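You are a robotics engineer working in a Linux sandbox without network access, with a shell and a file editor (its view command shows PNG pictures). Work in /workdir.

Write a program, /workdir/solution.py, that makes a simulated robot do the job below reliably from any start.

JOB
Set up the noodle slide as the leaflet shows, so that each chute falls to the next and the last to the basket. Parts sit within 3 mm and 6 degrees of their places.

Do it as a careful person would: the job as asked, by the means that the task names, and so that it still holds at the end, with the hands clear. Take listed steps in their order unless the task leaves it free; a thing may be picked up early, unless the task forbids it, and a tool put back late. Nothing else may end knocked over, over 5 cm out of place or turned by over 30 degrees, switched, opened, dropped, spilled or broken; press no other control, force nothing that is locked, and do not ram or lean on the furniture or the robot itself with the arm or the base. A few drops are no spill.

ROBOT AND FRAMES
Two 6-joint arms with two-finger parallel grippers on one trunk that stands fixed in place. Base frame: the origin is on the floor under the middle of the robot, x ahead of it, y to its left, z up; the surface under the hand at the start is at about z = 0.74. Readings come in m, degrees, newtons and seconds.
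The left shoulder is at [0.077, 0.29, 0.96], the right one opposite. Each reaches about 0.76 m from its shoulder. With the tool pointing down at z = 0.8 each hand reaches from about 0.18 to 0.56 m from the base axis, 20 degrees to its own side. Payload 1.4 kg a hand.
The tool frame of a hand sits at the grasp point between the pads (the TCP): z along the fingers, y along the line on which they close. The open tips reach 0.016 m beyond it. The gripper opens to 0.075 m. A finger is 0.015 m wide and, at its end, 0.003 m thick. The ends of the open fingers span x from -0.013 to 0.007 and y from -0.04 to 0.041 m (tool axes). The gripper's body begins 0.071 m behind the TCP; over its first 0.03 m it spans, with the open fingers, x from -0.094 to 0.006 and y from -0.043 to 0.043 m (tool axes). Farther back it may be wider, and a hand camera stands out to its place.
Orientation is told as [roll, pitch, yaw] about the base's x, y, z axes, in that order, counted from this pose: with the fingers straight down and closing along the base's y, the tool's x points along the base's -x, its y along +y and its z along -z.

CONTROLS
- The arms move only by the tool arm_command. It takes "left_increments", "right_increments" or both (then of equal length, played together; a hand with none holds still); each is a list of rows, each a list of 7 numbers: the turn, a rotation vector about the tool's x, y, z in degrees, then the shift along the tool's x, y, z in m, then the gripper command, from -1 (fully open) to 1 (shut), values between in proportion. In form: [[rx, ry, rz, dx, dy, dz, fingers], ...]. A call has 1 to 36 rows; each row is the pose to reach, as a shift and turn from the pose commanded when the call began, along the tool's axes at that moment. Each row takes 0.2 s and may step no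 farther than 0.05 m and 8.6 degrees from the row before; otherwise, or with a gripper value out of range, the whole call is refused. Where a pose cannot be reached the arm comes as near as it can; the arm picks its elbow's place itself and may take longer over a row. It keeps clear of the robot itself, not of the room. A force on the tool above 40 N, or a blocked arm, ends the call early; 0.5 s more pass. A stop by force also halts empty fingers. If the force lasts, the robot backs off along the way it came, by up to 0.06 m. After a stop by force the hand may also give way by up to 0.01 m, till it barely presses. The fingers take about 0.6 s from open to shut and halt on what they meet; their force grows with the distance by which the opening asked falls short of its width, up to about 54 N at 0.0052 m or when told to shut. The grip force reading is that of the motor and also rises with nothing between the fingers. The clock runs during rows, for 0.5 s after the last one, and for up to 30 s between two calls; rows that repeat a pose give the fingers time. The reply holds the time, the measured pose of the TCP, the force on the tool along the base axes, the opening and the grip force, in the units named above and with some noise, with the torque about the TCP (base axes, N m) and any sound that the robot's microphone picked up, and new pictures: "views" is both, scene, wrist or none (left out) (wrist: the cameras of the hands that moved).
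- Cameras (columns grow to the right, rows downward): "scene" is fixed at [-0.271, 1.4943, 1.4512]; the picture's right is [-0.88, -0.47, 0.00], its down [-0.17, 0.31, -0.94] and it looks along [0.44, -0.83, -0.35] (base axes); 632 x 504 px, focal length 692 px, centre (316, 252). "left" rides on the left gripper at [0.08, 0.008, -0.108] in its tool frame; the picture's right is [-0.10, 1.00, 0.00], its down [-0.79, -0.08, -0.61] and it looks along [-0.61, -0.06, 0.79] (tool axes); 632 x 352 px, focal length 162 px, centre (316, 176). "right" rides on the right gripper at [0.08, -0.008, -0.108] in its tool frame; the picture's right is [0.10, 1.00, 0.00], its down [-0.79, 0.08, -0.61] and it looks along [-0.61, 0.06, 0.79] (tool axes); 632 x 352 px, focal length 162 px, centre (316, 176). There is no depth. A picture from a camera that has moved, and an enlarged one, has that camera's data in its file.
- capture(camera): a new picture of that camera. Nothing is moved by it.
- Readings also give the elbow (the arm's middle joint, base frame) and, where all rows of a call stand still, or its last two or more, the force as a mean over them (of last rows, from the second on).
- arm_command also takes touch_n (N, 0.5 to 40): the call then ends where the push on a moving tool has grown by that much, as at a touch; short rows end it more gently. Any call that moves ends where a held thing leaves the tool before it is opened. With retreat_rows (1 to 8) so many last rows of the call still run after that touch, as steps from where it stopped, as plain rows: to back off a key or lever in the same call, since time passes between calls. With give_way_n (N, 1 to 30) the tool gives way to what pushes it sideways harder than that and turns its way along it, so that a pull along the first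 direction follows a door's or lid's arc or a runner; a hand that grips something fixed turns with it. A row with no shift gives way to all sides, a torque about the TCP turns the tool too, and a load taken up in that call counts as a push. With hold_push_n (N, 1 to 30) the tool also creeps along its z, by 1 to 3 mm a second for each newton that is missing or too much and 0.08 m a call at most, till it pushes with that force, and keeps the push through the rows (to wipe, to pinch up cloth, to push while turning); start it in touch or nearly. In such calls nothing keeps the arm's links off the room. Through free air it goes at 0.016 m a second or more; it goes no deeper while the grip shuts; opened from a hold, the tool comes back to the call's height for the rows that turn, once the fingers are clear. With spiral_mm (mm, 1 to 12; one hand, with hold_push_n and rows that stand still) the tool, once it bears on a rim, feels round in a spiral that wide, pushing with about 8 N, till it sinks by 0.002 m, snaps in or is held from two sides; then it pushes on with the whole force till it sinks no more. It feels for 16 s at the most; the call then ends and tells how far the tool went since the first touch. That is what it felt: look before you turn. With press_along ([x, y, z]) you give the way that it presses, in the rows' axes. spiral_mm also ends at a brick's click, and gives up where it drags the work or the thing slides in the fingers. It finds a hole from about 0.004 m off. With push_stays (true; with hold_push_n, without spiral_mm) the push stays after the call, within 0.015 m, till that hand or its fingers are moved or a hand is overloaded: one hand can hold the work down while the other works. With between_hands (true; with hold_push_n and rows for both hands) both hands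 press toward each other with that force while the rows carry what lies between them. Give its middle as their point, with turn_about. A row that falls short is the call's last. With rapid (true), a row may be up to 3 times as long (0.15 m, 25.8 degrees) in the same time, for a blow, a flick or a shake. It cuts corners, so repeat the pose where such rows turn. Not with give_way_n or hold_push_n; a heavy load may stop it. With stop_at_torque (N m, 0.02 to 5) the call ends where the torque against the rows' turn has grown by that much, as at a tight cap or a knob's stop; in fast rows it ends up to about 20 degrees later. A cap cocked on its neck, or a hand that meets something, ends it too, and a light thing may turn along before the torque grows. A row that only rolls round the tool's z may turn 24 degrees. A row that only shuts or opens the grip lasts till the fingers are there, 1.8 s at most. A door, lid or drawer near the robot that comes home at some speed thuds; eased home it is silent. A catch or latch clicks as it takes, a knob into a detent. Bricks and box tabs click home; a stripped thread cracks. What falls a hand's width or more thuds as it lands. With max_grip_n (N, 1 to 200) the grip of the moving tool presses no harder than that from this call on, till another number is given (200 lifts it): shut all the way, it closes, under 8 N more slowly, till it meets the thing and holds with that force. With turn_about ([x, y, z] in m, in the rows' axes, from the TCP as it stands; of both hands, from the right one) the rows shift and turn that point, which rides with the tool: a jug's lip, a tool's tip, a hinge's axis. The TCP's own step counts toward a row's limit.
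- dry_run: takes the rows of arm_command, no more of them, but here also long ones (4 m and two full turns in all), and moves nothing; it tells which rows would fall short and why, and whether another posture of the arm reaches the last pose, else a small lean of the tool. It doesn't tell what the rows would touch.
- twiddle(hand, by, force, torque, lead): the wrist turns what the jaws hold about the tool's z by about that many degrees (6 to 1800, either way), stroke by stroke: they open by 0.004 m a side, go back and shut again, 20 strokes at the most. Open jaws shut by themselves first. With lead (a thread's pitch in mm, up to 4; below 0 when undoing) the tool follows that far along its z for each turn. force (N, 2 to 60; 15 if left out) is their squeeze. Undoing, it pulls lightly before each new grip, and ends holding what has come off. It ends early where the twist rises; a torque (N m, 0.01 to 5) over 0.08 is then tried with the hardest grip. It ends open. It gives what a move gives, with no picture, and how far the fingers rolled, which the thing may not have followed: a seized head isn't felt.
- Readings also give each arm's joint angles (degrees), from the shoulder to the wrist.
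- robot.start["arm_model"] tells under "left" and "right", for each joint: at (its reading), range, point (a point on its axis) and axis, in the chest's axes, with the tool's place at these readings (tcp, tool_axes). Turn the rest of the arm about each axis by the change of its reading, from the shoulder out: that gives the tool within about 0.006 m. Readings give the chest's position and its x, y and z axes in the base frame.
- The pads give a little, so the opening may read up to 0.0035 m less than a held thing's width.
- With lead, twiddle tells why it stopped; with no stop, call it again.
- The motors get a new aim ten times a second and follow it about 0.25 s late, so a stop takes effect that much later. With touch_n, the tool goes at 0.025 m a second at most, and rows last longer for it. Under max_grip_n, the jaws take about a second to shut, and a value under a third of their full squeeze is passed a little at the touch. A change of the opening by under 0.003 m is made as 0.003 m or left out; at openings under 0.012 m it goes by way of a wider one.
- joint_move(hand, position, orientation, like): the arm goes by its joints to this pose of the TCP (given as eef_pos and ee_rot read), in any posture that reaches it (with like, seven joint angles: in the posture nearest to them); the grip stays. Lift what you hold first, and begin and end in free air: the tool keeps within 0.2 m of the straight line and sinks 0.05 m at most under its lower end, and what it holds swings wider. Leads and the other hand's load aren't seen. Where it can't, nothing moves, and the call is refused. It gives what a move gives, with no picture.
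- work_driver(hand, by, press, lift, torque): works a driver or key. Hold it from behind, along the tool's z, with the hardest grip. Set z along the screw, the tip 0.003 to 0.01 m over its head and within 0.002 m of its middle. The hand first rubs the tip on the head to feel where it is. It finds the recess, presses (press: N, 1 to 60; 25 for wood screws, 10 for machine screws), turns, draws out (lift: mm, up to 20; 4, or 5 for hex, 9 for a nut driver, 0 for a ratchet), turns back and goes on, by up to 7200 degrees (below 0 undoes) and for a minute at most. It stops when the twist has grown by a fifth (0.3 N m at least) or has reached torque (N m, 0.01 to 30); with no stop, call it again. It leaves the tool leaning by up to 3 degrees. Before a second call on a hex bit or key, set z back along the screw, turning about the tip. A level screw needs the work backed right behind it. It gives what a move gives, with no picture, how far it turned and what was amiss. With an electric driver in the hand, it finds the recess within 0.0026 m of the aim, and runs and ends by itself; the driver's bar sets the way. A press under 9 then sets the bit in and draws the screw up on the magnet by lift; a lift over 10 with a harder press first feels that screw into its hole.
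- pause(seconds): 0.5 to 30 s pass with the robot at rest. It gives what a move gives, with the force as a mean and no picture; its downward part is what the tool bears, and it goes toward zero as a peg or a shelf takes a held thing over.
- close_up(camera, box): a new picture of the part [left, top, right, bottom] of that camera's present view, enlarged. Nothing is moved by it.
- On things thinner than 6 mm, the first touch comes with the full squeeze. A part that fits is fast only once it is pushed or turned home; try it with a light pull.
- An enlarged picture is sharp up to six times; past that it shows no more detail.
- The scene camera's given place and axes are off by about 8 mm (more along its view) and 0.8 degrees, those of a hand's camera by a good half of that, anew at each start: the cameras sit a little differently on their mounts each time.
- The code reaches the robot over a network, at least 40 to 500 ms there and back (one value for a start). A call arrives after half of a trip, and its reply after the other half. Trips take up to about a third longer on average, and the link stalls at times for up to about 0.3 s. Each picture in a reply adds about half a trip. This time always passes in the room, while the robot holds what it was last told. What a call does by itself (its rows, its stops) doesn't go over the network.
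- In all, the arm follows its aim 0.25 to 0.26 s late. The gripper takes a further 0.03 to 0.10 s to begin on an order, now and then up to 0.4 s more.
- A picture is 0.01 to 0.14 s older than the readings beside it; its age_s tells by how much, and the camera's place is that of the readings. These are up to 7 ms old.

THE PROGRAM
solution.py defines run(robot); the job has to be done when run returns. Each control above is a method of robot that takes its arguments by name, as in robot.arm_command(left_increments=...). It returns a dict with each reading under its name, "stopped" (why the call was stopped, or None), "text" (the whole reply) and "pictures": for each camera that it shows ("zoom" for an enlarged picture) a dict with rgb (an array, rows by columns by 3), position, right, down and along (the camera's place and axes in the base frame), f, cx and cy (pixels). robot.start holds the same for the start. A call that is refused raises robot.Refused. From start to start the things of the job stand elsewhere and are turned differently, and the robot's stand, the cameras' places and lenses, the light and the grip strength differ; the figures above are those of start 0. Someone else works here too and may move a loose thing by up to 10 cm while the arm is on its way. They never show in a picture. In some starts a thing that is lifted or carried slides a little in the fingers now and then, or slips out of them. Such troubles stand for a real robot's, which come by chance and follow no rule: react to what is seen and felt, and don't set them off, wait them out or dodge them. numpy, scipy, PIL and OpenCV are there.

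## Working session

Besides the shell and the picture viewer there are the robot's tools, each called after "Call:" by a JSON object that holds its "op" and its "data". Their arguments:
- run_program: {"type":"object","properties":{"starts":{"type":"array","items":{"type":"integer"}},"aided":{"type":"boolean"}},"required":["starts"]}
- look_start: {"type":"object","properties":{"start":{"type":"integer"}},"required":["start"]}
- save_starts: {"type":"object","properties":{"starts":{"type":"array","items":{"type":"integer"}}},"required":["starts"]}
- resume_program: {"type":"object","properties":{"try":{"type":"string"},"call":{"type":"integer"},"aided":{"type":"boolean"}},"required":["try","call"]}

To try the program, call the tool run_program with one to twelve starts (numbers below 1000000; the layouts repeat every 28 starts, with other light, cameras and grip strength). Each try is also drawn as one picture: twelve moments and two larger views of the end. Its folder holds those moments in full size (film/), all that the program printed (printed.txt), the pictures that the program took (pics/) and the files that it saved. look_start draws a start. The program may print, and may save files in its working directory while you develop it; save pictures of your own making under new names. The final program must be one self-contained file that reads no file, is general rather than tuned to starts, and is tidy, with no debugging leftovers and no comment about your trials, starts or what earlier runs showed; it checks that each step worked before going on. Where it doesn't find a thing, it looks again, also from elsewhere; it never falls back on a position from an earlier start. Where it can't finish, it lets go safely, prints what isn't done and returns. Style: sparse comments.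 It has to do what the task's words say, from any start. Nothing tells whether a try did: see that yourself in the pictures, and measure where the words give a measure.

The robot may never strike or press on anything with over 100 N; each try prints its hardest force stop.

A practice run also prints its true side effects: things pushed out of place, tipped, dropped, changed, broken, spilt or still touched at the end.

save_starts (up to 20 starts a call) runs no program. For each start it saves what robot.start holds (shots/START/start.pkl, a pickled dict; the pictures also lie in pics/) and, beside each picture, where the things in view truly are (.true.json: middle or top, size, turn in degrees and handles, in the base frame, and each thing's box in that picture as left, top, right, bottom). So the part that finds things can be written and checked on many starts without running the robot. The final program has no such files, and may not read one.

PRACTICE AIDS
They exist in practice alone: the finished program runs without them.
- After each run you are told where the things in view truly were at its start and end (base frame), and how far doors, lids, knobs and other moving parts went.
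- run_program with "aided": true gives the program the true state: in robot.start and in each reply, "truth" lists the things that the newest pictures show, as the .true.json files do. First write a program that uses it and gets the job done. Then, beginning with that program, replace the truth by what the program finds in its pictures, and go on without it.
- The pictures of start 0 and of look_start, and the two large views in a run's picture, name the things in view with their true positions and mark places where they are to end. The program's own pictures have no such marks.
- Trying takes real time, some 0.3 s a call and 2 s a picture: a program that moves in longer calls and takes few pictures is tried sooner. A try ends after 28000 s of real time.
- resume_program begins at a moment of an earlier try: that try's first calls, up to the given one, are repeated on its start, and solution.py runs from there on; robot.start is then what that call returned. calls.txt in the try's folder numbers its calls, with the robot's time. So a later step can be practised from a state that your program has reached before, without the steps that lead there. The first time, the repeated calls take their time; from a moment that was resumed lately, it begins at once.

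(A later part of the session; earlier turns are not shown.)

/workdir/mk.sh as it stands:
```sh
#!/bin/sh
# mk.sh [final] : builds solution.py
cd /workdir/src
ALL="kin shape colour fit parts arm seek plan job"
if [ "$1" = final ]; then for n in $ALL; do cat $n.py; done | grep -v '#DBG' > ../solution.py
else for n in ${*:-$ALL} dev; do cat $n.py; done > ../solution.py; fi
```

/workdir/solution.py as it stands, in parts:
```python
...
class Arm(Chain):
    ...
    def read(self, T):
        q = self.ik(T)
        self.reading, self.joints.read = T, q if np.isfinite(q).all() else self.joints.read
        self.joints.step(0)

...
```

```bash
cd /workdir && cat tmp/cov.py && echo ------- && cat tmp/pq3.py && echo ------- && cat src/plan.py
```

```text
from pl import *
things,base,arms=world(13,np.random.default_rng(13))
kind={k.name:k for k in STOCK}[sys.argv[1]]
for ri in map(int,sys.argv[2].split(',')):
  print('rest',ri)
  for x,y in (0.45,0.35),(0.6,0.35),(0.65,0.35),(0.69,0.35),(0.72,0.35):
    out=[]
    for yaw in range(-180,180,45):
        T=upright((x,y,0.74),rad(yaw))@kind.rests[ri]
        c=grasp_costs(arms[0],kind,T,FURNITURE); g=c.argmin()
        out.append('%2.0f/%-4.1f'%(c[g],1000*kind.widths[g]) if np.isfinite(c[g]) else '   -   ')
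    print(x,y,*out)
-------
from pq import *
import show
snaps=show.stream('/workdir/runs/046_start225/snaps.pkl'); s=snaps[-1]
r=R(); r.start=pickle.load(open('/workdir/shots/0/start.pkl','rb')); B=Belief(); arms=[Arm(r,sd,B) for sd in ('left','right')]
things=[Part(KINDS[a],T) for a,T,_ in s[6]]
print([(t.kind.name,(1000*t.T[:3,3]).round()) for t in things if t.kind.name in('leaflet','brown tray','chute')])
np.set_printoptions(precision=2,suppress=True,linewidth=200)
for sgn in (1,-1):
  for rest in CHUTE.rests[1:3]:
    T=upright((0.733,0.368,TABLE),rad(-110))@rest
    if abs(T[0,2])>0.5 and np.sign(T[0,2])==sgn: part=Part(CHUTE,T)
  print('foot toward robot' if sgn>0 else 'foot away',part.T[:3,3],apply(part.T,CHUTE.shape.middle))
  solids=FURNITURE+[b for t in things for b in t.solids()]
  arm=arms[0]; tools=part.T@CHUTE.grasps; q=arm.ik(tools); ok=arm.margin(q)>rad(3); print('reach',ok.sum())
  c=grasp_costs(arm,CHUTE,part.T,solids); print('free',np.isfinite(c).sum(), 'table only', np.isfinite(grasp_costs(arm,CHUTE,part.T,FURNITURE)).sum())
  G_=[gaps(arm,q[g][None],CHUTE.openings[g],solids)[0] for g in np.flatnonzero(ok)]
  for k in np.argsort(G_)[::-1][:6]:
      g=np.flatnonzero(ok)[k]; print(CHUTE.widths[g],tools[g][:3,3],tools[g][:3,2],*why(arm,tools[g],CHUTE.openings[g],CHUTE.entry,solids))
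-------


# ---------------------------------------------------------------------- planning

BACK, LIFT, SAG, HOP = 0.06, 0.028, 0.015, 7.0
FURNITURE = [solid(2000, 2000, 0, 1000 * TABLE), solid(168, 450, 0, 868), rod(60, 0, 2000),
             rod(70, 0, 1000, (60, 300)), rod(70, 0, 1000, (60, -300))]


def gaps(arm, q, width, solids, load=None):
    """The room left round the arm, the hand and its load, for rows of joint angles."""
    (centres, radii), n = arm.balls(q, width), len(arm.BALLS)
    groups = [(centres[:, :n], radii[:n]), (centres[:, n:], radii[n:])]
    if load:
        skin = apply(arm.fk(q) @ load.T, load.kind.skin)
        groups += [(skin, 0.005), (skin - SAG * EZ, 0.005)]
    return np.min([clearance(c, r, solids) for c, r in groups], 0)


def rate(arm, tools, openings, entry, solids):
    """The cost of working at each tool pose: coming or going along the fingers, and straight up or down."""
    ways = [tools, moved(tools, 0.006 * EZ), moved(tools, (entry + LIFT) * EZ), tools @ shift(z=-BACK / 2), tools @ shift(z=-BACK)]
    q, cost = arm.ik(np.stack(ways, 1)), np.full(len(tools), np.inf)
    margin = arm.margin(q).min(1)
    for opening in np.unique(openings):
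        k = np.flatnonzero((margin > rad(3)) & (openings == opening))
        if len(k):
            gap = gaps(arm, q[k].reshape(-1, 6), opening, solids).reshape(len(k), -1)
            tight = ramp(gap[:, 1:].min(1), 0.01, 0) ** 2 + ramp(margin[k], rad(18), rad(3)) ** 2
            tight += ramp(q[k, :, 2].min(1), rad(-38), rad(-67)) ** 2
            cost[k] = np.where(gap.min(1) > 0, 5 * tight, np.inf)
    return cost


def grasp_costs(arm, kind, T, solids, dearest=np.inf):
    costs, k = np.full(len(kind.costs), np.inf), kind.costs < dearest
    costs[k] = rate(arm, T @ kind.grasps[k], kind.openings[k], kind.entry, solids) + kind.costs[k] / 2
    return costs


def by_family(kind, costs):
    """The least cost among grasps that the part's symmetry makes alike."""
    least = np.full(kind.family.max() + 1, np.inf)
    np.minimum.at(least, kind.family, costs)
    return least


def spots(part, things, rests):
    """Free places, spread over the trays and the table's front, where a part can be set down."""
    kind, others = part.kind, [t for t in things if t is not part]
    solids, out = [block for t in others for block in t.solids()], []
    for rest in rests:
        span = 2 * math.pi / (len(kind.turns) if abs(rest[2, 2]) > 0.99 else 1)
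        for yaw in np.arange(0, span - 0.01, rad(45)):
            places = grid(np.arange(0.29, 0.62, 0.02), np.arange(-0.5, 0.51, 0.02), [TABLE])
            places[:, 2] = [level_at(p, others) for p in places]
            poses = upright(places, yaw) @ rest
            skin = apply(poses, kind.skin)
            strip = (places[:, 0] < 0.38) & (np.abs(places[:, 1]) < 0.35) & (skin[..., 0].min(1) > 0.26)
            usable = np.where(places[:, 2] > TABLE, places[:, 2] < TABLE + 0.01, strip)
            room = clearance(skin + 0.001 * EZ, 0, solids)
            skin[..., 2] = TABLE + 0.04
            free = np.where(usable & (room > 0), clearance(skin, 0, solids, 0.06), 0)
            for _ in range(8):
                k = free.argmax()
                if free[k] > 0.015:
                    out.append(poses[k])
                    free[norm(places - places[k]) < 0.11] = 0
    return out


def plan(arms, things, parts, slot, shunned=()):
    """The first stage of the cheapest way of one of the parts to the slot: part, arm, grasp, and a stop if it needs one.
    Grasps that were tried are shunned; the more there were, the more an easy fit at the slot counts."""
    best = np.inf, None
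    for rests, dearest, content in (0, 1, 1.5), (0, 9, HOP + 1), (1, 3, 3 * HOP), (4, 9, 0):
        for part in parts:
            kind, solids = part.kind, FURNITURE + [block for t in things if t is not part for block in t.solids()]
            poses = [part.place(), slot] + spots(part, things, kind.rests[kind is RISER:rests])
            costs = np.array([[grasp_costs(arm, kind, T, solids, dearest) for T in poses] for arm in arms])
            costs[:, 1] = (costs[:, 1] + 3 * HOP * kind.rough) * max(1, len(shunned) / 2)
            for arm, grasp in shunned:
                costs[arms.index(arm), 0] += 6 * (norm(offset(grasp, part.place() @ kind.grasps) * [30, 30, 30, 3, 3, 3]) < 1)
            least = np.array([[by_family(kind, row) for row in rows] for rows in costs])
            stage = np.array([(least[:, [k]] + least).min((0, 2)) for k in range(len(poses))]) + HOP
            left = csgraph.dijkstra(np.where(np.isfinite(stage), stage, 0), indices=1)
            total = costs[:, :1] + least[..., kind.family] + np.r_[np.inf, left[1:]][:, None]
            a, k, g = np.unravel_index(total.argmin(), total.shape)
            best = min(best, (total[a, k, g], (part, arms[a], g, poses[k] if k > 1 else None)), key=lambda b: b[0])
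            if rests and best[0] < content:
                break
        if best[0] < content:
            break
    return best[1]


def make_room(arms, things, parts, slot):
    """The first stage of setting aside a loose thing that keeps the hands from the parts."""
    def away(T):
        return min(norm((T - part.T)[:2, 3]) for part in parts)

    others = [t for t in things if t.kind in STOCK and t.parent is None and t not in parts and away(t.T) < 0.15]
    for other in sorted(others, key=lambda t: away(t.T)):
        if plan(arms, [t for t in things if t is not other], parts, slot):
            stops = [T for T in spots(other, things, other.kind.rests[other.kind is RISER:][:1]) if away(T) > 0.15]
            for stop in sorted(stops, key=away)[:5]:
                stage = plan(arms, things, [other], stop)
                if stage:
                    return *stage[:3], stop if stage[3] is None else stage[3]


def in_sight(eyes, joint, inner, solids):
    """How much of a joint is seen from each eye; what lies within `inner` of it does not count as in the way."""
    ways = eyes - joint
    steps = np.linspace(inner, np.minimum(norm(ways) - 0.03, 0.6), 40).T[..., None] * unit(ways)[:, None]
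    sides = 0.012 * unit(np.cross(ways, EZ))[:, None]
    return np.mean([clearance(joint + steps + s * sides, 0, solids, 0.001) > 0 for s in (-1, 0, 1)], 0)


def lookouts(arm, seat, scene, solids):
    """Joint angles, best first, with which the idle arm sees across the other cameras' lines to the seat of this arm's load."""
    idle, kind, tool = arm.other, arm.held.kind, seat @ inv(arm.held.T)
    joint, inner = apply(seat, kind.entry * EZ), 0.025 if kind.pegged else norm(kind.shape.high[:2]) + 0.01
    heading, rise, far, k = grid(rad(np.arange(0, 360, 10)), rad([8, 16, 24, 33]), [0.25, 0.32, 0.4, 0.5], range(5)).T
    aside, lean = rad([(0, 42), (35, 42), (-35, 42), (35, 62), (-35, 62)])[k.astype(int)].T
    eyes = joint - far[:, None] * (about(EZ, heading) @ about(EY, rise))[..., 0]
    q = idle.ik(pose(hand_axes(heading + aside, lean - rise), eyes) @ pose(p=-idle.mount[:3, 3]))
    q, eyes = (a[(idle.margin(q) > rad(8)) & (eyes[:, 0] < 0.62)] for a in (q, eyes))
    working = arm.solve(np.array([moved(tool, (kind.entry + 0.004) * EZ), tool @ shift(z=-BACK)]))
    beam = cans(joint + np.outer(np.arange(0.1, 0.7, 0.04), unit(scene - joint)), [0.02] * 15)
    low = solid(2000, 2000, 0, 1000 * TABLE + 60)
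    free = gaps(idle, q, NARROW, solids + beam + [low] + arm.bulk(arm.q, 0.06) + arm.bulk(working[0], 0.06) + arm.bulk(working[1], 0.06)) > 0.025
    q, eyes = q[free], eyes[free]
    others = np.array([scene, apply(arm.fk(working[0]), arm.mount[:3, 3])])
    hiding = solids + placed(kind.solids, moved(seat, (kind.entry + 0.004) * EZ)) + cans(*arm.balls(working[0], arm.width))
    seen = in_sight(np.r_[others, eyes], joint, inner, hiding)
    ways = unit((np.r_[others, eyes] - joint) * (EX + EY))
    across = (1 - (ways[2:] @ ways[:2].T) ** 2) @ (seen[:2] * (1, 0.4) + 0.1)
    worth = seen[2:] ** 2 * (0.15 + across) * norm((eyes - joint)[:, :2]) / norm(eyes - joint) ** 2
    say('  lookouts', len(q), seen[:2], *[(round(worth[k], 1), round(seen[2 + k], 1), round(across[k], 1), (1000 * (eyes[k] - joint)).round()) for k in np.argsort(-worth)[:1]])  #DBG
    return q[np.argsort(-worth)[:(worth > 0).sum()]]


def route(arm, goal, width, solids, margin, rng):
    """Joint angles to pass through on a clear way to the goal, or None."""
    load, count, ends = arm.held, 240, np.array([arm.q, goal])
    stir = rng.normal(size=(count, 6)) * rad([15, 25, 20, 10, 15, 15]) * rng.uniform(0.1, 1, (count, 1))
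    stir[:, 1] = -np.abs(stir[:, 1])
    stir[:, 3] -= (stir[:, 1] + stir[:, 2]) * rng.uniform(0.3, 1, count)
    nodes = ends[0] + np.outer(rng.uniform(-0.5, 1.5, count).clip(0, 1), ends[1] - ends[0]) + stir
    ways_out = np.r_[np.outer([0.03, 0.06, 0.09], EZ), rng.uniform((-0.09, -0.06, 0), (0.02, 0.06, 0.1), (12, 3))]
    nodes = np.concatenate([nodes, *arm.ik(moved(arm.fk(ends), ways_out[:, None]))])
    nodes = nodes[arm.margin(nodes) > rad(6)]
    tips, room = arm.fk(ends)[:, :3, 3], gaps(arm, ends, width, solids, load) - 0.002

    def tipped(q):
        return tilt_of(arm.fk(q) @ load.T) if load and load.kind is DISH else np.zeros(len(q))

    def clear(q):
        need = (room + 10 * margin * norm(arm.fk(q)[:, None, :3, 3] - tips)).min(1).clip(max=margin)
        return (gaps(arm, q, width, solids, load) >= need) & (tipped(q) < tipped(ends).max() + rad(15))

    nodes = np.r_[ends, nodes[clear(nodes)]]
    places = arm.fk(nodes)[:, :3, 3]
    length = norm(places[:, None] - places) + 0.15 * norm(nodes[:, None] - nodes)
    low = ramp(places[:, 2] - TABLE, 0.13, 0.05)
    cost, checked = length + 0.04 + 1.5 * (low[:, None] + low) * norm(places[:, None, :2] - places[:, :2]), set()
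    for _ in range(400):
        far, onward = csgraph.dijkstra(cost, indices=1, return_predecessors=True)
        if not np.isfinite(far[0]):
            break
        path = [0]
        while path[-1] != 1:
            path.append(onward[path[-1]])
        for a, b in zip(path, path[1:]):
            if (a, b) not in checked and not clear(np.linspace(nodes[a], nodes[b], int(length[a, b] / 0.012) + 3)).all():
                cost[a, b] = cost[b, a] = np.inf
                cost[[a, b]] += 0.03
                cost[:, [a, b]] += 0.03
                break
            checked.add((a, b))
        else:
            return nodes[path[1:]]
```

```bash
cd /workdir && sed -n 1,360p src/job.py
```

```text
# ----------------------------------------------------------------------- the job

PATIENCE, MOST_SURVEYS, MOST_PICKS = 40, 16, 60
OVERVIEW = [140, 0, 492, 196]
VANTAGES = (0.34, 0.06), (0.47, 0.15), (0.34, 0.26), (0.5, 0.33), (0.34, 0.42), (0.47, 0.51)
GLANCES = (-0.08, 0.08, 0.92, -70, 5), (-0.12, 0, 0.92, 20, 10), (-0.14, 0.03, 0.89, -20, 45), (-0.03, 0.03, 0.9, -10, 30)


class Descent:
    """Takes the load straight down to its seat, a function that tells where that is by what is known now."""
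    ERRORS = grid(*[np.linspace(-0.003, 0.003, 13)] * 2, [0])

    def __init__(self, arm, seat, entry, slack):
        self.arm, self.seat, self.entry, self.slack = arm, seat, entry, slack
        self.bias, self.aim, self.entered, self.height, self.runs = np.zeros(6), np.zeros(3), np.zeros(3), 0.0, 0
        self.odds, self.grip = np.exp(-0.5 * (norm(self.ERRORS) / 0.0012) ** 2), arm.held.T

    def miss(self):
        return misfit(self.arm.held.place(), moved(self.seat(), self.aim))

    def aligned(self, leave):
        return norm(self.miss()[:2]) < leave * self.slack and norm(self.miss()[3:]) < leave * rad(3)

    def move(self, *heights, rest=4):
        tools = [displaced(moved(self.seat(), self.aim + h * EZ), self.bias) @ inv(self.arm.held.T) for h in heights]
        if norm(offset(self.arm.fk(self.arm.solve(tools[-1])) @ self.arm.hand.T @ self.arm.fingers.T, tools[-1])[:3]) > 0.003:
            raise Setback('the place is out of reach')
        self.height = heights[-1]
        self.arm.straight(*tools, pace=0.006, rest=rest)

    def line_up(self, look):
        """Ends just above the rim. The joints stick, so each correction takes a fresh run-up."""
        for n in range(24):
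            height, leave = self.entry + (0.0045 if self.runs else 0.01), 0.35 + 0.02 * n
            self.move(height + 0.014, height)
            self.runs += 1
            say('  rehearse', 1000 * height, mmdeg(self.miss()), self.aligned(leave), self.arm.force)  #DBG
            if look and self.runs > 1 and self.aligned(leave + 0.3):
                look()
                look = None
            error = self.miss() - np.r_[height * EZ, 0, 0, 0]
            if norm(error[:3]) > (0.012 if self.runs > 1 else 0.018):
                raise Setback('the hand does not come to the place')
            if self.runs > 1 and self.aligned(leave) and self.miss()[2] > self.entry + 0.0005:
                while self.aligned(leave + 0.15) and self.miss()[2] > self.entry + 0.002 + 0.0002 * n and self.height > self.entry - 0.004:
                    self.move(self.height - 0.003, rest=3)
                    say('  creep', 1000 * self.height, mmdeg(self.miss()), self.arm.force)  #DBG
                if self.aligned(leave + 0.15):
                    return
            self.bias -= error * max(1 / self.runs, 0.35, min(norm(error[:2]) / 0.004, 0.8))

    def press(self, push):
        """Goes down till home or held up."""
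        lag, self.entered = self.miss()[2] - self.height, self.miss()[:3] * (EX + EY) + self.aim
        self.grip = self.arm.held.T
        while self.miss()[2] > 0.0005 and self.miss()[2] - self.height < lag + push:
            lag = min(lag, self.miss()[2] - self.height)
            self.move(self.height - 0.003, rest=2)
            say('  step', 1000 * self.height, mmdeg(self.miss()), self.arm.force)  #DBG
            if norm(self.miss()[:2]) > self.slack + (0.001 if self.miss()[2] > self.entry - 0.003 else 0.0025):
                break

    def left(self):
        """How far the highest point of the load's foot is from home."""
        kind = self.arm.held.kind
        say('  pressed', mmdeg(self.miss()), 1000 * (self.miss()[2] + norm(self.miss()[3:5]) * (0.005 if kind.pegged else kind.shape.high[1])))  #DBG
        return self.miss()[2] + norm(self.miss()[3:5]) * (0.005 if kind.pegged else kind.shape.high[1])

    def back_off(self):
        """After coming down on the rim: aims at where the opening is now likeliest to be."""
        part = self.arm.held
        raised = np.cross(EZ, misfit(part.place(), part.parent.place() @ self.grip)[3:]) * (not part.kind.pegged)
        say('  BLOCKED', 1000 * self.entered[:2], deg(raised[:2]))  #DBG
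        self.move(self.entry + 0.015)
        self.odds *= 1 - 0.95 * self.chance(self.entered)
        if norm(raised) > rad(2):
            self.odds *= 0.05 + ramp((self.entered + self.ERRORS) @ unit(raised), 0, self.slack)
        self.aim = self.ERRORS[(self.chance(self.ERRORS[:, None]) @ self.odds).argmax()]

    def chance(self, d):
        """Of going in when this far off, for each error that the measurement may have."""
        return ramp(norm(d + self.ERRORS), 1.4 * self.slack, 0.3 * self.slack)


class Job:
    def __init__(self, robot):
        self.belief, self.rng = Belief(), np.random.default_rng(0)
        self.mishaps = Setback, robot.Refused, ValueError, IndexError
        self.arms = [Arm(robot, side, self.belief) for side in ('left', 'right')]
        self.arms[0].other, self.arms[1].other = self.arms[::-1]
        camera = Body(camera_of(robot.start['pictures']['scene']))
        self.scene = Eye(robot, 'scene', self.belief.add(camera, spread([0.008, 0.008, 0.015], 0.8)))
        self.base, self.slots = Part(BASE, np.eye(4)), leaflet_steps()
        self.things, self.shunned, self.surveys, self.stop, self.origin = [], [], 0, None, None
        self.stale, self.fresh, self.lost, self.checked, self.tries, self.watcher = True, False, False, False, 0, None

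    def solids(self, without=None):
        return FURNITURE + [block for thing in self.things if thing is not without for block in thing.solids()]

    def fitted(self):
        return [slot.part for slot in self.slots if slot.part]

    def loose(self):
        return [thing for thing in self.things if thing.kind in STOCK and thing.parent is None]

    def support(self, slot):
        return slot.on.part if slot.on else self.base

    def seat(self, slot):
        """Where the slot is now; the way round is taken from the base, for its support may have gone in turned."""
        T, home = self.support(slot).place(), self.base.place() @ (slot.on.home if slot.on else np.eye(4))
        turned_back = T @ self.support(slot).kind.turns
        return turned_back[norm(offset(home, turned_back)[:, 3:]).argmin()] @ slot.T

    def go(self, arm, goal):
        self.dismiss()
        if np.abs(arm.other.q - arm.other.parking).max() > rad(8):
            self.travel(arm.other, arm.other.parking)
        self.travel(arm, goal)

    def travel(self, arm, goal):
        solids = self.solids(arm.held) + arm.other.bulk(arm.other.q, 0.04)
        for margin in 0.022, 0.014, 0.007:
            path = route(arm, goal, max(arm.width, arm.opening), solids, margin, self.rng)
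            if path is not None:
                say('  go', arm.side, len(path), margin, where(arm.fk(goal)))  #DBG
                return arm.follow(*path[:, None])
        raise Setback('no clear way')

    def watch(self, arm, seat):
        """Lets the idle hand look on while this one fits its load."""
        for q in lookouts(arm, seat, self.scene.camera.T[:3, 3], self.solids(arm.held))[:9:4]:
            with contextlib.suppress(Setback):
                arm.other.opening = NARROW
                self.travel(arm.other, q)
                self.watcher = arm.other
                return

    def dismiss(self):
        watcher, self.watcher = self.watcher, None
        if watcher:
            self.travel(watcher, watcher.parking)

    def park(self):
        self.dismiss()
        for arm in self.arms:
            self.travel(arm, arm.parking)

    def vantage(self, arm, p, heading, lean):
        """Takes the camera to look from about there; False if that cannot be done."""
        q = arm.ik(pose(hand_axes(rad(heading), rad(lean + np.arange(0, 45, 3))), np.add(p, np.outer([0, 0.04, 0.08], EZ))[:, None]))
        q = q[arm.margin(q) > rad(6)]
        q = q[gaps(arm, q, OPEN, self.solids()) > 0.025] if len(q) else q
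        if len(q):
            arm.opening = OPEN
            self.go(arm, q[0])
        return len(q) > 0

    def scene_view(self, points):
        self.belief.loosen(self.scene.camera, spread(0.0003, 0.02))
        picture = self.scene.picture(self.scene.whole.box_round(points))
        return View(picture, self.scene.camera, self.scene.whole.grey, self.arms[0].outside + self.arms[1].outside)

    def hand_views(self, arm, points):
        return [a.view(points) for a in (arm, self.watcher) if a]

    def all_views(self, arm, points):
        return self.hand_views(arm, points) + [self.scene_view(points)]

    def look(self, views, sought, reaches):
        self.belief.fit(views, self.things, sought, reaches)
        snap(self, views, sought)  #DBG

    # ---- getting the bearings

    def find_base(self, view):
        blue = likeness(view.smooth, view.grey)[..., BLUE] > 0.6
        labels = ndimage.label(ndimage.binary_opening(blue, np.ones((3, 3))))[0]
        before, tries = self.belief.save(), []
        for label in 1 + np.argsort(-np.bincount(labels.ravel())[1:])[:2]:
            points = view.on_level(np.argwhere(labels == label)[:, ::-1], TABLE + 0.015)
            middle, _, angle = cv2.minAreaRect(points[:, :2].astype(np.float32))
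            for turn in range(4):
                self.base.T = upright((*middle, TABLE), rad(angle + 90 * turn))
                self.belief.add(self.base, spread([0.03, 0.03, 0.0002], [0.03, 0.03, 8]))
                self.belief.fit([view], [self.base] + self.fitted(), [self.base], (60, 30, 12, 4))
                tries.append((self.base.match * (self.base.seen > 150), self.belief.save()))
                self.belief.restore(before)
        match, best = max(tries + [(0, before)], key=lambda t: t[0])
        say('base', [round(t[0], 2) for t in tries])  #DBG
        self.belief.restore(best if match > 0.7 else before)
        return match > 0.7

    def calibrate(self):
        """Learns the errors of joints and cameras by looking at the base from several sides."""
        for arm in self.arms:
            for x, y in (0.33, 0.1), (0.3, 0), (0.38, 0.2):
                self.vantage(arm, (x, y * arm.sign, 1.01), -20 * arm.sign, 15)
                if self.things or self.find_base(arm.view(box=[105, 0, 527, 234])):
                    break
            else:
                raise Setback('the base is not to be seen')
            self.things = [self.base]
            self.look([arm.view(self.base.corners(0.03))], [self.base], (60, 30, 12, 4))
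            x, y = self.base.T[:2, 3]
            for dx, dy, z, heading, lean in GLANCES:
                if self.vantage(arm, (x + dx, y + dy * arm.sign, z), heading * arm.sign, lean):
                    self.look([arm.view(self.base.corners(0.02))], [self.base], (40, 16, 6, 3))
            view = arm.view(apply(arm.tool, CORNERS * (0.01, 0.05, 0.02)))
            view.screen = []
            self.belief.fit([view], [arm.fingers], [arm.fingers], (24, 10, 4))
            say('calibrated', arm.side, self.base.match, arm.fingers.match, deg(arm.joints.error), where(self.base.T))  #DBG
            self.vantage(arm, (0.34, 0.06 * arm.sign, 1.01), 0, 15)

    def check_base(self):
        self.park()
        before = self.belief.save()
        self.belief.loosen(self.base, spread([0.002, 0.002, 0], [0, 0, 0.5]))
        self.look([self.scene_view(self.base.corners(0.05))], [self.base], (60, 24, 10, 4))
        say('scene', self.base.match, self.base.seen, where(self.base.T))  #DBG
        if self.base.match < 0.6:
            self.belief.restore(before)
            self.find_base(self.scene_view(self.base.corners(0.12)))
        self.lost = False

    def look_round(self, vantages):
        """Views from above, each with a camera of its own that stays where it was."""
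        self.check_base()
        views = []
        for arm in self.arms:
            for x, y in vantages + self.rng.uniform((-0.07, -0.03), 0.03, (len(vantages), 2)) * (self.surveys > 0):
                if self.vantage(arm, (x, y * arm.sign, 1.01), 0, 15):
                    views.append(arm.view(box=OVERVIEW))
                    self.look(views[-1:], [self.base], (16, 8, 3))
                    views[-1].camera = self.belief.freeze(arm.eye.camera)
                    views[-1].screen = [Body(inv(arm.eye.camera.T), b.shape, views[-1].camera) for b in (arm.hand, arm.fingers)]
            self.travel(arm, arm.parking)
        self.forget(*self.loose())
        self.review(views + [self.scene_view(np.r_[self.base.corners(0.08), self.base.corners() + 0.26 * EZ])])
        self.belief.drop(*[view.camera for view in views])
        return views

    def survey(self):
        """Finds the trays, the leaflet and all parts that are not in place."""
        survey = Survey(self.look_round(VANTAGES), (0.2, -0.75), (0.85, 0.8))
        self.things = [thing for thing in self.things if thing.kind not in FIXTURES]
        for kind in FIXTURES + (CHUTE, POST, CUP, BASKET, PUMP, SPOUT, DISH, RISER):
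            missing = STOCK.get(kind, 1) - sum(thing.kind is kind for thing in self.things)
            find(survey, self.things, kind, missing, 0.6 if self.surveys % 2 == 0 else 0.5)
        self.surveys, self.stale, self.fresh = self.surveys + 1, False, True

    def forget(self, *parts):
        self.belief.drop(*parts)
        self.things = [thing for thing in self.things if thing not in parts]

    def lose(self, arm):
        self.forget(arm.held)
        arm.held, self.stale = None, True

    def seated(self, slot, part):
        """Whether the part has gone home; if so, it is from now on taken to ride on its support."""
        homes = self.seat(slot) @ part.kind.turns
        home = homes[norm(offset(homes, part.place())[:, 3:]).argmin()]
        d = offset(home, part.place())
        say('  seated?', slot.name, mmdeg(d), part.match, part.seen, true_of(part, self.base))  #DBG
        if norm(d[:2]) > 0.005 or d[2] > 0.0028 or norm(d[3:5]) > part.kind.play[3] + rad(4) or abs(d[5]) > rad(8) and not part.kind.round:
            return False
        if part.kind is SPOUT:  #DBG
            say('  riser leans', mmdeg(offset(slot.on.part.home, slot.on.part.T)))  #DBG
        self.belief.hang(part, self.support(slot))
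        part.home = inv(part.parent.place()) @ home
        return True

    def rest(self, *parts, wobble=np.inf):
        """Parts that have gone home keep within the play of their places."""
        for part in parts:
            play = np.minimum(part.kind.play, [1, 1, 1, wobble, wobble, 1])
            part.T = nudge(part.home, np.clip(offset(part.home, part.T), -play, play))
            self.belief.add(part, np.diag(0.6 * play) ** 2)

    def take_stock(self, slot, views):
        """Looks for a part in or on a slot; False if there is none."""
        seat = self.seat(slot)
        doubt = level_doubt(seat, [0.001, 0.001, 0.002], [1.5, 1.5, 2]) + spread(0, np.r_[deg(slot.kind.play[3:5]) / 2, 0])
        snug = doubt * np.outer(*[[1, 1, 0.2, 1, 1, 1]] * 2)
        part = settle(views, self.things, Part(slot.kind, seat), [seat], snug, (16, 8, 4))
        proud = settle(views, self.things, Part(slot.kind, seat), moved(seat, np.outer([0.25, 0.6, 1], slot.kind.entry * EZ)), doubt, (16, 8, 4))
        say('  snug/proud', part.detail, proud.detail, mmdeg(offset(seat, proud.T)))  #DBG
        part, doubt = (proud, doubt) if proud.detail > part.detail + 0.03 else (part, snug)
        say('  stock', slot.name, part.match, part.seen)  #DBG
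        if part.match < 0.5 or part.seen < 40:
            return False
        self.things.append(self.belief.add(part, doubt))
        self.look(views, [part] + self.support(slot).chain(), (5, 3))
        signs = [socket_shows(view, self.things, part) for view in views] if slot.kind is PUMP else [0]
        say('  socket', signs) if slot.kind is PUMP else None  #DBG
        if max(signs) <= 0 and min(signs) < 0:
            self.belief.drop(part)
        elif self.seated(slot, part):
            self.rest(part)
            slot.part = part
        return True

    def review(self, views):
        """Goes through the slots, from the bottom up, to see which are filled."""
        for part in self.fitted():
            self.belief.loosen(part, spread([0.0005, 0.0005, 0.001], 1))
        self.look(views, [self.base] + self.fitted(), (10, 6, 3))
        for slot in self.slots:
            if slot.part and (slot.on and not slot.on.part or slot.part.seen > 60 and slot.part.match < 0.35 or not self.seated(slot, slot.part)):
                say('GONE', slot.name, slot.part.match, slot.part.seen)  #DBG
                self.forget(slot.part)
                slot.part, self.stale = None, True
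        self.rest(*self.fitted())
        for slot in self.slots:
            if not slot.part and self.support(slot):
                self.take_stock(slot, views)

    # ---- handling

    def face(self, arm, part, way, backs):
        """Takes the camera to look down at a part in that direction; False if that cannot be done."""
        above = np.r_[part.corners().mean(0)[:2], max(part.corners()[:, 2].max() + 0.07, TABLE + 0.14)]
        way = unit(way * (EX + EY))
        return any(self.vantage(arm, above - back * way + rise * EZ, deg(math.atan2(way[1], way[0])), 0) for back, rise in backs)

    def find_socket(self, arm, pump, view):
        """The pump is as high as it is wide, so only its socket tells which face is the top. Gives the last view taken."""
        flips, others = inv(pump.T) @ lookalikes(pump), [thing for thing in self.things if thing is not pump]

        def signs_in(view):
            seen = settle([view], others, Part(PUMP, pump.T), [pump.T], level_doubt(pump.T, 0.004, 2), (24, 10, 4))
            return np.array([socket_shows(view, others + [seen], seen) * (seen.match > 0.6) for seen.T in seen.T @ flips])

        signs = signs_in(view)
        if signs.max() < 0.5:
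            signs = signs + signs_in(self.scene_view(pump.corners(0.03)))
        for k, top in enumerate((pump.T @ flips)[:, :3, 2]):
            if signs.max() < 0.5 and signs[k] > -0.5 and abs(top[2]) < 0.5 and any(
                    self.face(arm, pump, about(EZ, rad(angle)) @ -top, [(0.09, 0)]) for angle in (0, 45, -45)):
                view = arm.view(pump.corners(0.03))
                signs = signs + signs_in(view)
        say('  sockets', signs)  #DBG
        pump.T = pump.T @ flips[(signs + self.rng.uniform(0, 0.2, len(signs))).argmax()]
        return view

    def holder(self, part):
        """The tray in whose square holder the part stands, if any."""
        standing = part.kind is RISER and tilt_of(part.place()) < rad(15)
        return next((t for t in self.things if standing and t.kind in FIXTURES[:2] and level_at(part.place()[:3, 3], [t]) > TABLE), None)

    def inspect(self, arm, part):
        """Measures a part from above, and sees whether its neighbours are still where they were."""
        if self.holder(part):
            part.T = upright(part.T[:3, 3], yaw_of(self.holder(part).T))
        centre = apply(part.T, part.shape.middle)
        if not self.face(arm, part, centre - arm.root, [(0.02, 0), (0.08, 0), (0.05, 0.1), (0.15, 0.05), (0.22, 0.1)]):
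            raise Setback('the %s cannot be looked at' % part.kind.name)
```

```bash
cd /workdir && sed -n 360,720p src/job.py
```

```text
            raise Setback('the %s cannot be looked at' % part.kind.name)
        before, starts, view = part.T, lookalikes(part), arm.view(part.corners(0.03))
        doubt = level_doubt(before, [0.005, 0.005, 0.0012], [1, 1, 6]) + spread(0, [0, 0, 8])
        settle([view], self.things, part, starts, doubt, (40, 20, 8, 4))
        if part.match < 0.85:
            say('  tight', part.match, part.detail)  #DBG
            starts, doubt = [part.T] + list(starts), doubt + level_doubt(before, [0.01, 0.01, 0.004], 0)
            starts = [cast_about([view], self.things, part, doubt, 90) for part.T in starts]
            settle([view], self.things, part, starts, doubt, (10, 4))
        if part.match < 0.85:
            say('  wide', part.match, part.detail)  #DBG
            leaning = tumble([view], self.things, part)
            doubt = doubt if leaning is None else leaning
        say('  inspect', part.match, part.seen, mmdeg(offset(before, part.T)), where(part.T), true_of(part, self.base))  #DBG
        if part.match < 0.5 or norm(apply(part.T, part.shape.middle) - centre) > 0.035:
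            snap(self, [view], [part])  #DBG
            part.T = before
            raise Setback('the %s is not where it was' % part.kind.name)
        if part.kind is PUMP:
            view = self.find_socket(arm, part, view)
            doubt = level_doubt(part.T, [0.005, 0.005, 0.002], [2, 2, 6])
        self.belief.add(part, doubt)
        self.look([view], [part], (12, 6, 3))
        near = [other for other in self.loose() if other is not part and norm((other.T - part.T)[:2, 3]) < 0.17]
        if near and not self.fresh:
            view = arm.view(np.concatenate([other.corners(0.01) for other in near]))
            for other in near:
                copy = settle([view], [t for t in self.things if t is not other], Part(other.kind, other.T), [other.T],
                              level_doubt(other.T, [0.004, 0.004, 0.001], [1, 1, 5]), (16, 8, 4))
                say('  near', other.kind.name, copy.match, copy.seen)  #DBG
                if copy.seen > 50 and copy.match < 0.35:
                    raise Setback('the %s has been moved' % other.kind.name)

    def pick(self, arm, part, g):
        kind = part.kind
        arm.opening = kind.openings[g]
        self.go(arm, arm.solve(part.T @ kind.grasps[g] @ shift(z=-BACK)))
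        before, view, saved = part.T, arm.view(part.corners(0.015)), self.belief.save()
        self.belief.loosen(part, level_doubt(part.T, [0.0015, 0.0015, 0.0008], 0.3))
        self.look([view], [part], (24, 10, 4))
        if part.match < 0.7:
            other, doubt = Part(kind, before), level_doubt(before, 0.004, 4)
            others = [t for t in self.things if t is not part]
            cast_about([view], others + [other], other, doubt, 60)
            say('  wide', part.match, part.detail)  #DBG
            if settle([view], others, other, [other.T], doubt, (10, 4)).detail > part.detail + 0.05:
                self.belief.restore(saved)
                part.T = other.T
                self.belief.add(part, doubt)
                self.look([view], [part], (6, 3))
        change, tool = offset(before, part.T), part.T @ kind.grasps[g]
        say('  close', part.match, part.seen, mmdeg(change), where(part.T), true_of(part, self.base))  #DBG
        if part.match < 0.5:
            self.shunned.append((arm, before @ kind.grasps[g]))
            self.belief.restore(saved)
            self.belief.drop(part)
            raise Setback('the %s is not seen clearly' % kind.name)
        if norm(change[:3]) > 0.007 or norm(change[3:]) > rad(5):
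            return
        self.shunned.append((arm, tool))
        if kind is CHUTE and turned_round(view, self.things, part):
            say('  TURNED ROUND')  #DBG
            part.T = part.T @ END_FOR_END
            self.belief.add(part, level_doubt(part.T, 0.003, 3))
            return self.look([view], [part], (12, 6, 3))
        near = tool @ shift(z=-0.025)
        arm.straight(near, pace=0.012, rest=3)
        bias = -misfit(arm.tool, near)
        for _ in range(3):
            arm.straight(displaced(tool, bias), pace=0.006, rest=3)
            miss = misfit(arm.tool, tool)
            say('  reach', mmdeg(bias), mmdeg(miss))  #DBG
            if norm(miss[:3]) < 0.002:
                break
            bias -= 0.7 * miss
        arm.grip(0, kind.force)
        say('  width', 1000 * arm.width, 1000 * kind.widths[g])  #DBG
        if abs(arm.width - kind.widths[g]) > 0.005 or arm.width < 0.0006:
            arm.grip(kind.openings[g])
            self.belief.drop(part)
            raise Setback('the %s is not in the fingers' % kind.name)
        arm.held, arm.held_width, self.origin, self.fresh, self.tries = part, arm.width, part.T, False, 0
        self.belief.hang(part, arm.fingers)
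        self.belief.loosen(part, felt_at(part.T, spread([0.0008, 0.002, 0.0005], [2, 0.7, 2])))
        before = part.T
        self.look([arm.view(part.corners(0.005))], [part], (20, 10, 4))
        say('  gripped', part.match, mmdeg(offset(inv(before), inv(part.T))), sd(self.belief.doubt_of(part, arm.fingers)))  #DBG
        if self.holder(part):
            self.draw_out(arm, self.holder(part), displaced(tool, bias), kind.openings[g])
        else:
            arm.straight(moved(displaced(tool, bias), (kind.entry + LIFT) * EZ), pace=0.008, rest=0)

    def draw_out(self, arm, tray, tool, opening):
        """Pulled aslant, the riser would jam in its holder and take the tray along."""
        def tray_match(doubt, reaches):
            view = arm.view(tray.corners(0.03))
            settle([view], self.things, tray, [tray.T], doubt, reaches)
            say('  tray', tray.match, tray.seen, where(tray.T))  #DBG
            snap(self, [view], [tray])  #DBG
            return tray.match if tray.seen > 60 else np.nan

        tool = upright(self.origin[:3, 3], yaw_of(self.origin)) @ inv(self.origin) @ tool
        arm.straight(tool, pace=0.004)
        lying = tray_match(spread([0.006, 0.006, 0.001], [0.2, 0.2, 2]), (24, 10, 4))
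        arm.straight(moved(tool, (RISER.entry + LIFT) * EZ), pace=0.008)
        if tray_match(spread(0.0005, 0.1), (4, 3)) < lying - 0.3:
            arm.straight(tool, pace=0.006)
            arm.grip(opening)
            self.lose(arm)
            raise Setback('the riser sticks in its holder')

    def check_hold(self, arm, *views):
        """Finds the load anew if it has slid in the fingers."""
        part, tries = arm.held, []
        before, corners = part.T, part.corners()
        sights = np.array([unit(corners - view.camera.place()[:3, 3]) for view in views])
        slide = level_doubt(part.place(), [0.001, 0.001, 0.003], 0) + felt_at(part.T, spread([0.002, 0.0003, 0.002], [1.5, 5, 1.5]))
        down = np.r_[-part.place()[2, :3], 0, 0, 0]
        visible = sum(Outline(view, part, self.things).rim.sum() for view in views)
        if visible < 25:
            say('  blind')  #DBG
            return self.belief.loosen(part, slide)
        swings = [(14, carried(part.T)[:, 4] * rad(angle)) for angle in (3, -3, 6, -6, 10, -10) if len(views) > 1]
        starts = [(reach, np.zeros(6)) for reach in (0, 24, 70)] + swings
        for n in range(len(starts) + 24 * (len(views) == 1)):
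            if n >= len(starts) and max(t[1] for t in tries) > 0.75:
                break
            reach, step = starts[n] if n < len(starts) else (40, self.rng.multivariate_normal(down * self.rng.uniform(0, 0.022), 2 * slide))
            part.step(step)
            if reach:
                cast_about(views, self.things, part, slide * (reach / 35) ** 2, reach)
            fit(views, self.things, [part], [part], slide / 4, (8, 4) if reach else (4, 3))
            slid = norm(np.cross(sights, part.corners() - corners)).mean(1).max() > 0.001
            tries.append((part.detail * ramp(part.seen / visible, 0, 0.6) - 0.05 * (reach > 0), part.match, slid, part.T))
            part.T = before
        _, match, slid, after = max(tries, key=lambda t: t[0])
        say('  in hand', len(views), np.array([t[0] for t in tries[:3]]), len(tries), match, 'SLID' * int(slid), mmdeg(offset(inv(before), inv(after))))  #DBG
        if match < 0.3:
            snap(self, views, [part])  #DBG
            if arm.width < min(0.004, arm.held_width / 2):
                self.lose(arm)
            raise Setback('the %s is not to be seen in the fingers' % part.kind.name)
        part.T = after if slid else before
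        self.belief.loosen(part, slide * (1 if slid else 0.05))

    def measure(self, arm, seat, supports, first=False):
        """Measures the load against its place, with the hands' cameras and the scene's."""
        part = arm.held
        points = np.r_[part.corners(0.006), apply(seat, CORNERS * 0.025)]
        views = self.all_views(arm, points) + (self.hand_views(arm, self.base.corners(0.01)) if first else [])
        self.belief.loosen(self.base, spread([0.0003, 0.0003, 0], [0, 0, 0.1]))
        self.check_hold(arm, views[0])
        saved = self.belief.save()
        for reaches in (24, 10, 5, 3), (80, 30, 12, 4):
            self.look(views, [part] + supports, reaches)
            say('  measured', *['%.2f/%d' % (b.match, b.seen) for b in [part] + supports], sd(self.belief.doubt_of(part, supports[0])), true_of(part, self.base))  #DBG
            if all(body.seen < 100 or body.match > 0.4 for body in supports):
                break
            self.belief.restore(saved)
        else:
            self.stale = self.lost = True
            raise Setback('the place of the %s is not where it was' % part.kind.name)
        if part.match < 0.8:  # the hand's own camera hardly sees its load swing between the pads
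            self.belief.restore(saved)
            self.look(views, supports, reaches)
            self.check_hold(arm, *views)
            self.look(views, [part] + supports, (8, 5, 3))
            say('  remeasured', *['%.2f/%d' % (b.match, b.seen) for b in [part] + supports], true_of(part, self.base))  #DBG

    def shaken(self, arm, supports, wobble=rad(0.5)):
        """Allows for what a touch may have shifted. With no weight on it, even the riser stands upright."""
        self.belief.loosen(arm.hand, spread(0.001, 0.3))
        self.belief.loosen(self.base, spread([0.001, 0.001, 0], [0, 0, 0.3]))
        self.rest(*supports[:-1], wobble=wobble)

    def insert(self, arm, seat, supports):
        part = arm.held
        descent = Descent(arm, seat, part.kind.entry, part.kind.slack)
        self.rest(*supports[:-1], wobble=rad(0.5))
        self.watch(arm, seat())
        self.measure(arm, seat(), supports, first=True)
        for _ in range(6):
            descent.line_up(lambda: self.measure(arm, seat(), supports))
            descent.press(0.006 if part.kind.pegged else 0.004)
            self.check_hold(arm, arm.view(part.corners(0.006)))
            if descent.left() < part.kind.entry - 0.004:
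                self.shaken(arm, supports)
                self.measure(arm, seat(), supports)
                if descent.left() < 0.0045:
                    return
            descent.back_off()
            self.shaken(arm, supports)
        raise Setback('the %s does not go in' % part.kind.name)

    def rock(self, arm, slot, opening):
        """The spout's weight tips the riser in its socket unless that has been rocked back first; even then it may."""
        part, riser = arm.held, self.support(slot)
        riser.T = riser.home
        seat, foot = self.seat(slot), apply(riser.place(), PEG_HEIGHT / 1000 * EZ)
        droop = pose(about(EY, rad(3)))
        tool = moved(seat, (misfit(part.place(), seat)[2] + 0.001) * EZ) @ droop @ inv(part.T)
        others = [thing for thing in self.things if thing not in (part, riser)]

        def tipped(T, angle):
            R = about(seat[:3, 1], rad(angle))
            return pose(R, foot - R @ foot) @ T

        arm.straight(arm.tool, pace=0.003, rest=2)
        for n in range(7):
            arm.ease(tipped(tool, -6), 0.003)
            arm.ease(tipped(tool, -2.5), 0.002)
            arm.straight(tipped(arm.target, 1.8), pace=0.002, rest=2)
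            arm.creep(moved(tool, 0.001 * (1, 2, 0)[n % 3] * seat[:3, 0]), seat[:3, 0])
            say('  rocked', mmdeg(offset(seat, part.place())), arm.force)  #DBG
            arm.grip(opening, rows=16)
            views = self.all_views(arm, part.corners(0.02))
            free = settle(views, others, Part(SPOUT, seat), [tipped(seat, angle) @ droop for angle in (0, 1.5, 3)],
                          spread([0.003, 0.003, 0.001], 2), (20, 10, 4))
            say('  let go', free.match, free.detail, mmdeg(offset(seat, free.T)), true_of(riser, self.base))  #DBG
            if norm(misfit(free.T, seat)[:2]) < 0.0025 + 0.0005 * n or free.match < 0.5 or n == 6:
                return
            arm.ease(free.T @ inv(part.T), 0.0015)
            arm.grip(0, SPOUT.force)
            if abs(arm.width - arm.held_width) > 0.004:
                return

    def set_down(self, arm, spot):
        descent = Descent(arm, spot, 0.0045, 0.01)
        self.check_hold(arm, arm.view(arm.held.corners(0.006)))
        descent.line_up(None)
        descent.press(0.003)

    def put(self, arm, slot, aside=False):
        """Takes the load to its slot or its planned stop; failing that, to any free place."""
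        part, kind = arm.held, arm.held.kind
        solids, openings = self.solids(part), np.minimum(arm.held_width + np.array([0.019, 0.011]), OPEN)
        lay_flat = apply(self.origin, part.shape.points)[:, 2].min() < TABLE + 0.008 and kind is not RISER
        choices = [lambda: [self.stop], lambda: [self.origin] * int(lay_flat),
                   lambda: spots(part, self.things, kind.rests[:kind is not RISER]), lambda: spots(part, self.things, kind.rests[1:]),
                   lambda: spots(part, self.things, [kind.resting(hand_axes(0, rad(20)) @ part.T[:3, :3])])]
        for choice in choices[aside:]:
            stops, height = choice(), kind.entry - LIFT / 2 * (choice is choices[0])  # a planned place is worth a tighter squeeze
            if stops:
                seats = np.array([self.seat(slot) if stop is None else stop for stop in stops])[:, None] @ kind.turns
                tools = (seats @ inv(part.T)).reshape(-1, 4, 4)
                costs = np.array([rate(arm, tools, np.full(len(tools), o), height, solids) for o in openings]) + [[0], [2]]
                costs += 0.3 * norm(np.nan_to_num(arm.ik(tools))[:, 4:])
                if np.isfinite(costs.min()):
                    break
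        else:
            raise Setback('nowhere to put the %s' % kind.name)
        o, n, k = np.unravel_index(costs.argmin(), (2,) + seats.shape[:2])
        stop = stops[n]
        say('put', slot.name, 'slot' if stop is None else where(stop), costs.min())  #DBG

        def seat():
            return (self.seat(slot) if stop is None else stop) @ kind.turns[k]

        self.go(arm, arm.solve(moved(seat(), (kind.entry + LIFT) * EZ) @ inv(part.T)))
        if stop is None:
            self.insert(arm, seat, self.support(slot).chain())
            if kind is SPOUT:
                self.rock(arm, slot, openings[o])
        else:
            self.set_down(arm, seat)
        left_at = part.place()
        arm.grip(openings[o])
        arm.held = None
        self.belief.drop(part)
        part.parent, part.T = None, left_at if stop is None else seat()
        arm.straight(arm.tool @ shift(z=-BACK), pace=0.012)
        if stop is None:
            self.confirm(arm, slot, part)

    def confirm(self, arm, slot, part):
        points, supports = part.corners(0.02), self.support(slot).chain()
        views = self.all_views(arm, points)
        self.shaken(arm, supports, np.inf)
        self.look(views, supports, (40, 16, 8, 4))
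        self.forget(part)
        if not self.take_stock(slot, views):
            self.things.append(part)
        self.shunned = []
        if not slot.part:
            raise Setback('the %s is not seated' % part.kind.name)

    def advance(self, slot):
        self.checked = False
        for arm in self.arms:
            if arm.held:
                self.tries += 1
                if self.lost and self.tries < 3:
                    return self.check_base()
                return self.put(arm, slot, aside=self.lost or self.tries > (8 if slot.kind is RISER else 3))
        if self.stale:
            return self.survey()
        parts = [part for part in self.loose() if part.kind is slot.kind]
        astray = [part for part in parts if level_at(part.corners(), [self.base]) > TABLE and part.corners()[:, 2].min() > TABLE + 0.004]
        stage = plan(self.arms, self.things, astray or parts, self.seat(slot), self.shunned)
        stage = stage or parts and make_room(self.arms, self.things, parts, self.seat(slot))
        if not stage:
            raise Setback('no %s within reach' % slot.kind.name)
        part, arm, g, self.stop = stage
        say('PICK' if part in self.belief.bodies else '  aim', self.slots.index(slot), slot.name, arm.side, where(part.T), 'lean', deg(np.arccos(-0.9999 * (part.T @ part.kind.grasps[g])[2, 2])), 1000 * part.kind.widths[g], self.stop is not None and where(self.stop))  #DBG
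        if part in self.belief.bodies:
            self.pick(arm, part, g)
        else:
            self.inspect(arm, part)

    def recover(self):
        """Gets the hands clear; with nothing in them, everything is looked at anew."""
        for arm in self.arms:
            if arm.held and abs(arm.width - arm.held_width) > min(0.005, arm.held_width / 2):
                self.lose(arm)
        self.stale = self.stale or not any(arm.held for arm in self.arms)
        for arm in self.arms:
            if gaps(arm, arm.q[None], arm.width, self.solids(arm.held), arm.held)[0] < 0.005:
                arm.straight(moved(arm.tool, LIFT * EZ) if arm.held else arm.tool @ shift(z=-BACK), pace=0.008)

    def work(self):
        setbacks, troubled = 0, False
        while setbacks < PATIENCE and self.surveys < MOST_SURVEYS and len(self.shunned) < MOST_PICKS:
            slot = next((slot for slot in self.slots if not slot.part), None)
            try:
                if troubled:
                    troubled = False
                    self.recover()
                elif not self.things:
                    self.calibrate()
                elif slot:
                    self.advance(slot)
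                elif not self.checked:
                    self.look_round(VANTAGES[:3])
                    self.checked = True
                else:
                    return
            except self.mishaps:
                say('SETBACK', __import__('sys').exception(), '' if isinstance(__import__('sys').exception(), Setback) else __import__('traceback').format_exc())  #DBG
                setbacks, troubled = setbacks + 1, True
        self.let_go(slot)
        print('Not in place:', ', '.join(slot.name for slot in self.slots if not slot.part))

    def let_go(self, slot):
        for arm in sorted(self.arms, key=lambda arm: not arm.held) * 3:
            with contextlib.suppress(*self.mishaps):
                self.recover()
                if arm.held:
                    self.put(arm, slot, aside=True)
                self.dismiss()
                self.travel(arm, arm.parking)


def run(robot):
    Job(robot).work()
```

```bash
cd /workdir && ./mk.sh final && python3 tmp/lint.py && cp solution.py tmp/final2.py && rm -rf old/src_final2 && cp -r src old/src_final2 && wc -l solution.py && grep -n "say(\|snap(\|DBG\|true_of\|truth" solution.py; python3 -c "import ast;ast.parse(open('/workdir/solution.py').read())"; cat tmp/meas.py; cat tmp/m1.txt | head -3; cat tmp/ends.py
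```

```text
unused globals []
attrs never read []
2191 solution.py
import numpy as np,sys
# rows: start | base x y yaw | kind x y z yaw ...
def check(name,base,items):
    b=np.array(base[:2]); c,s=np.cos(np.radians(base[2])),np.sin(np.radians(base[2])); R=np.array([[c,-s],[s,c]])
    pegs=[(-35,-70),(-95,25),(0,85)]
    slots={'P':[(120,85,771,0,180)],'B':[(90,-70,765,0,180)],'C':[(42,7.5,779,0,0),(112,7.5,779,0,0)],'D':[(-28,7.5,766,0,0)],'R':[(120,85,886,0,90)],
      'p':[(*pegs[i],793+50*k,0,90) for i in range(3) for k in range(i+1)],'c':[(*pegs[i],837+50*i,y,360) for i,y in enumerate((0,-90,180))]}
    worst={}
    for k,x,y,z,yaw in items:
        l=R.T@(np.array([x,y])-b); d=[np.linalg.norm([l[0]-s[0],l[1]-s[1],z-s[2]]) for s in slots[k]]; i=int(np.argmin(d)); s=slots[k].pop(i)
        a=0 if not s[4] else abs((yaw-base[2]-s[3]+s[4]/2)%s[4]-s[4]/2)
        w=worst.get(k,(0,0)); worst[k]=(max(w[0],d[i]),max(w[1],a))
    print(name,' '.join('%s %.1f/%d'%(k,*worst[k]) for k in 'PBCDpcR'),'missing' if any(slots.values()) else '')
for line in open(sys.argv[1]):
    t=line.strip().split('|')
    if len(t)<3: continue
    check(t[0],[float(v) for v in t[1].split()],[(u.split()[0],*map(float,u.split()[1:])) for u in t[2].split(';')])
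14|518 30 -90|p 448 66 793 -90;c 448 66 837 -90;p 603 30 843 -89;p 543 125 843 -90;c 544 125 887 180;p 603 30 893 1;p 603 30 793 -90;p 543 125 793 -180;c 603 30 937 91;C 527 -12 779 0;C 525 -82 779 0;B 447 -61 765 90;D 525 58 766 0;P 603 -89 771 90;R 604 -89 886 0
15|518 30 -90|p 543 125 793 -90;c 543 125 887 180;p 543 125 843 90;p 603 30 793 -90;c 448 65 837 -90;p 603 31 843 -180;p 448 65 793 -90;p 603 31 893 90;c 603 30 937 90;C 526 -12 779 0;C 526 -82 779 0;B 448 -61 765 90;D 526 57 766 0;P 603 -89 771 -90;R 604 -88 886 0
16|518 78 -89|p 542 174 793 0;c 448 114 837 -88;p 543 174 843 91;p 603 79 793 -89;c 543 173 887 -179;p 448 113 793 -179;p 603 79 843 -90;p 604 79 893 0;c 604 79 937 90;C 526 38 779 0;C 526 -33 779 0;B 448 -12 765 91;D 526 106 766 0;P 605 -41 771 -90;R 604 -41 886 0
# ends.py RUN [starts] : last scene zoom of each start -> tmp/a.png
import sys,glob,os,cv2,numpy as np
from PIL import Image
sys.path.insert(0,'/workdir/tmp')
ds=sorted(glob.glob('/workdir/runs/%s_start*'%sys.argv[1]),key=lambda d:int(d.split('start')[-1])); ims=[]
for d in ds:
    s=d.split('start')[-1]
    if sys.argv[2:] and s not in sys.argv[2:]: continue
    fs=sorted(glob.glob(d+'/pics/*_zoom.png'),key=lambda f:int(os.path.basename(f).split('_')[0]))
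    im=cv2.resize(np.array(Image.open(fs[-1]).convert('RGB')),(424,338),interpolation=cv2.INTER_AREA)
    cv2.putText(im,s,(4,20),0,0.7,(255,0,0),2); ims.append(im)
while len(ims)%3: ims.append(ims[0]*0)
Image.fromarray(np.vstack([np.hstack(ims[i:i+3]) for i in range(0,len(ims),3)])).save('/workdir/tmp/a.png')
```

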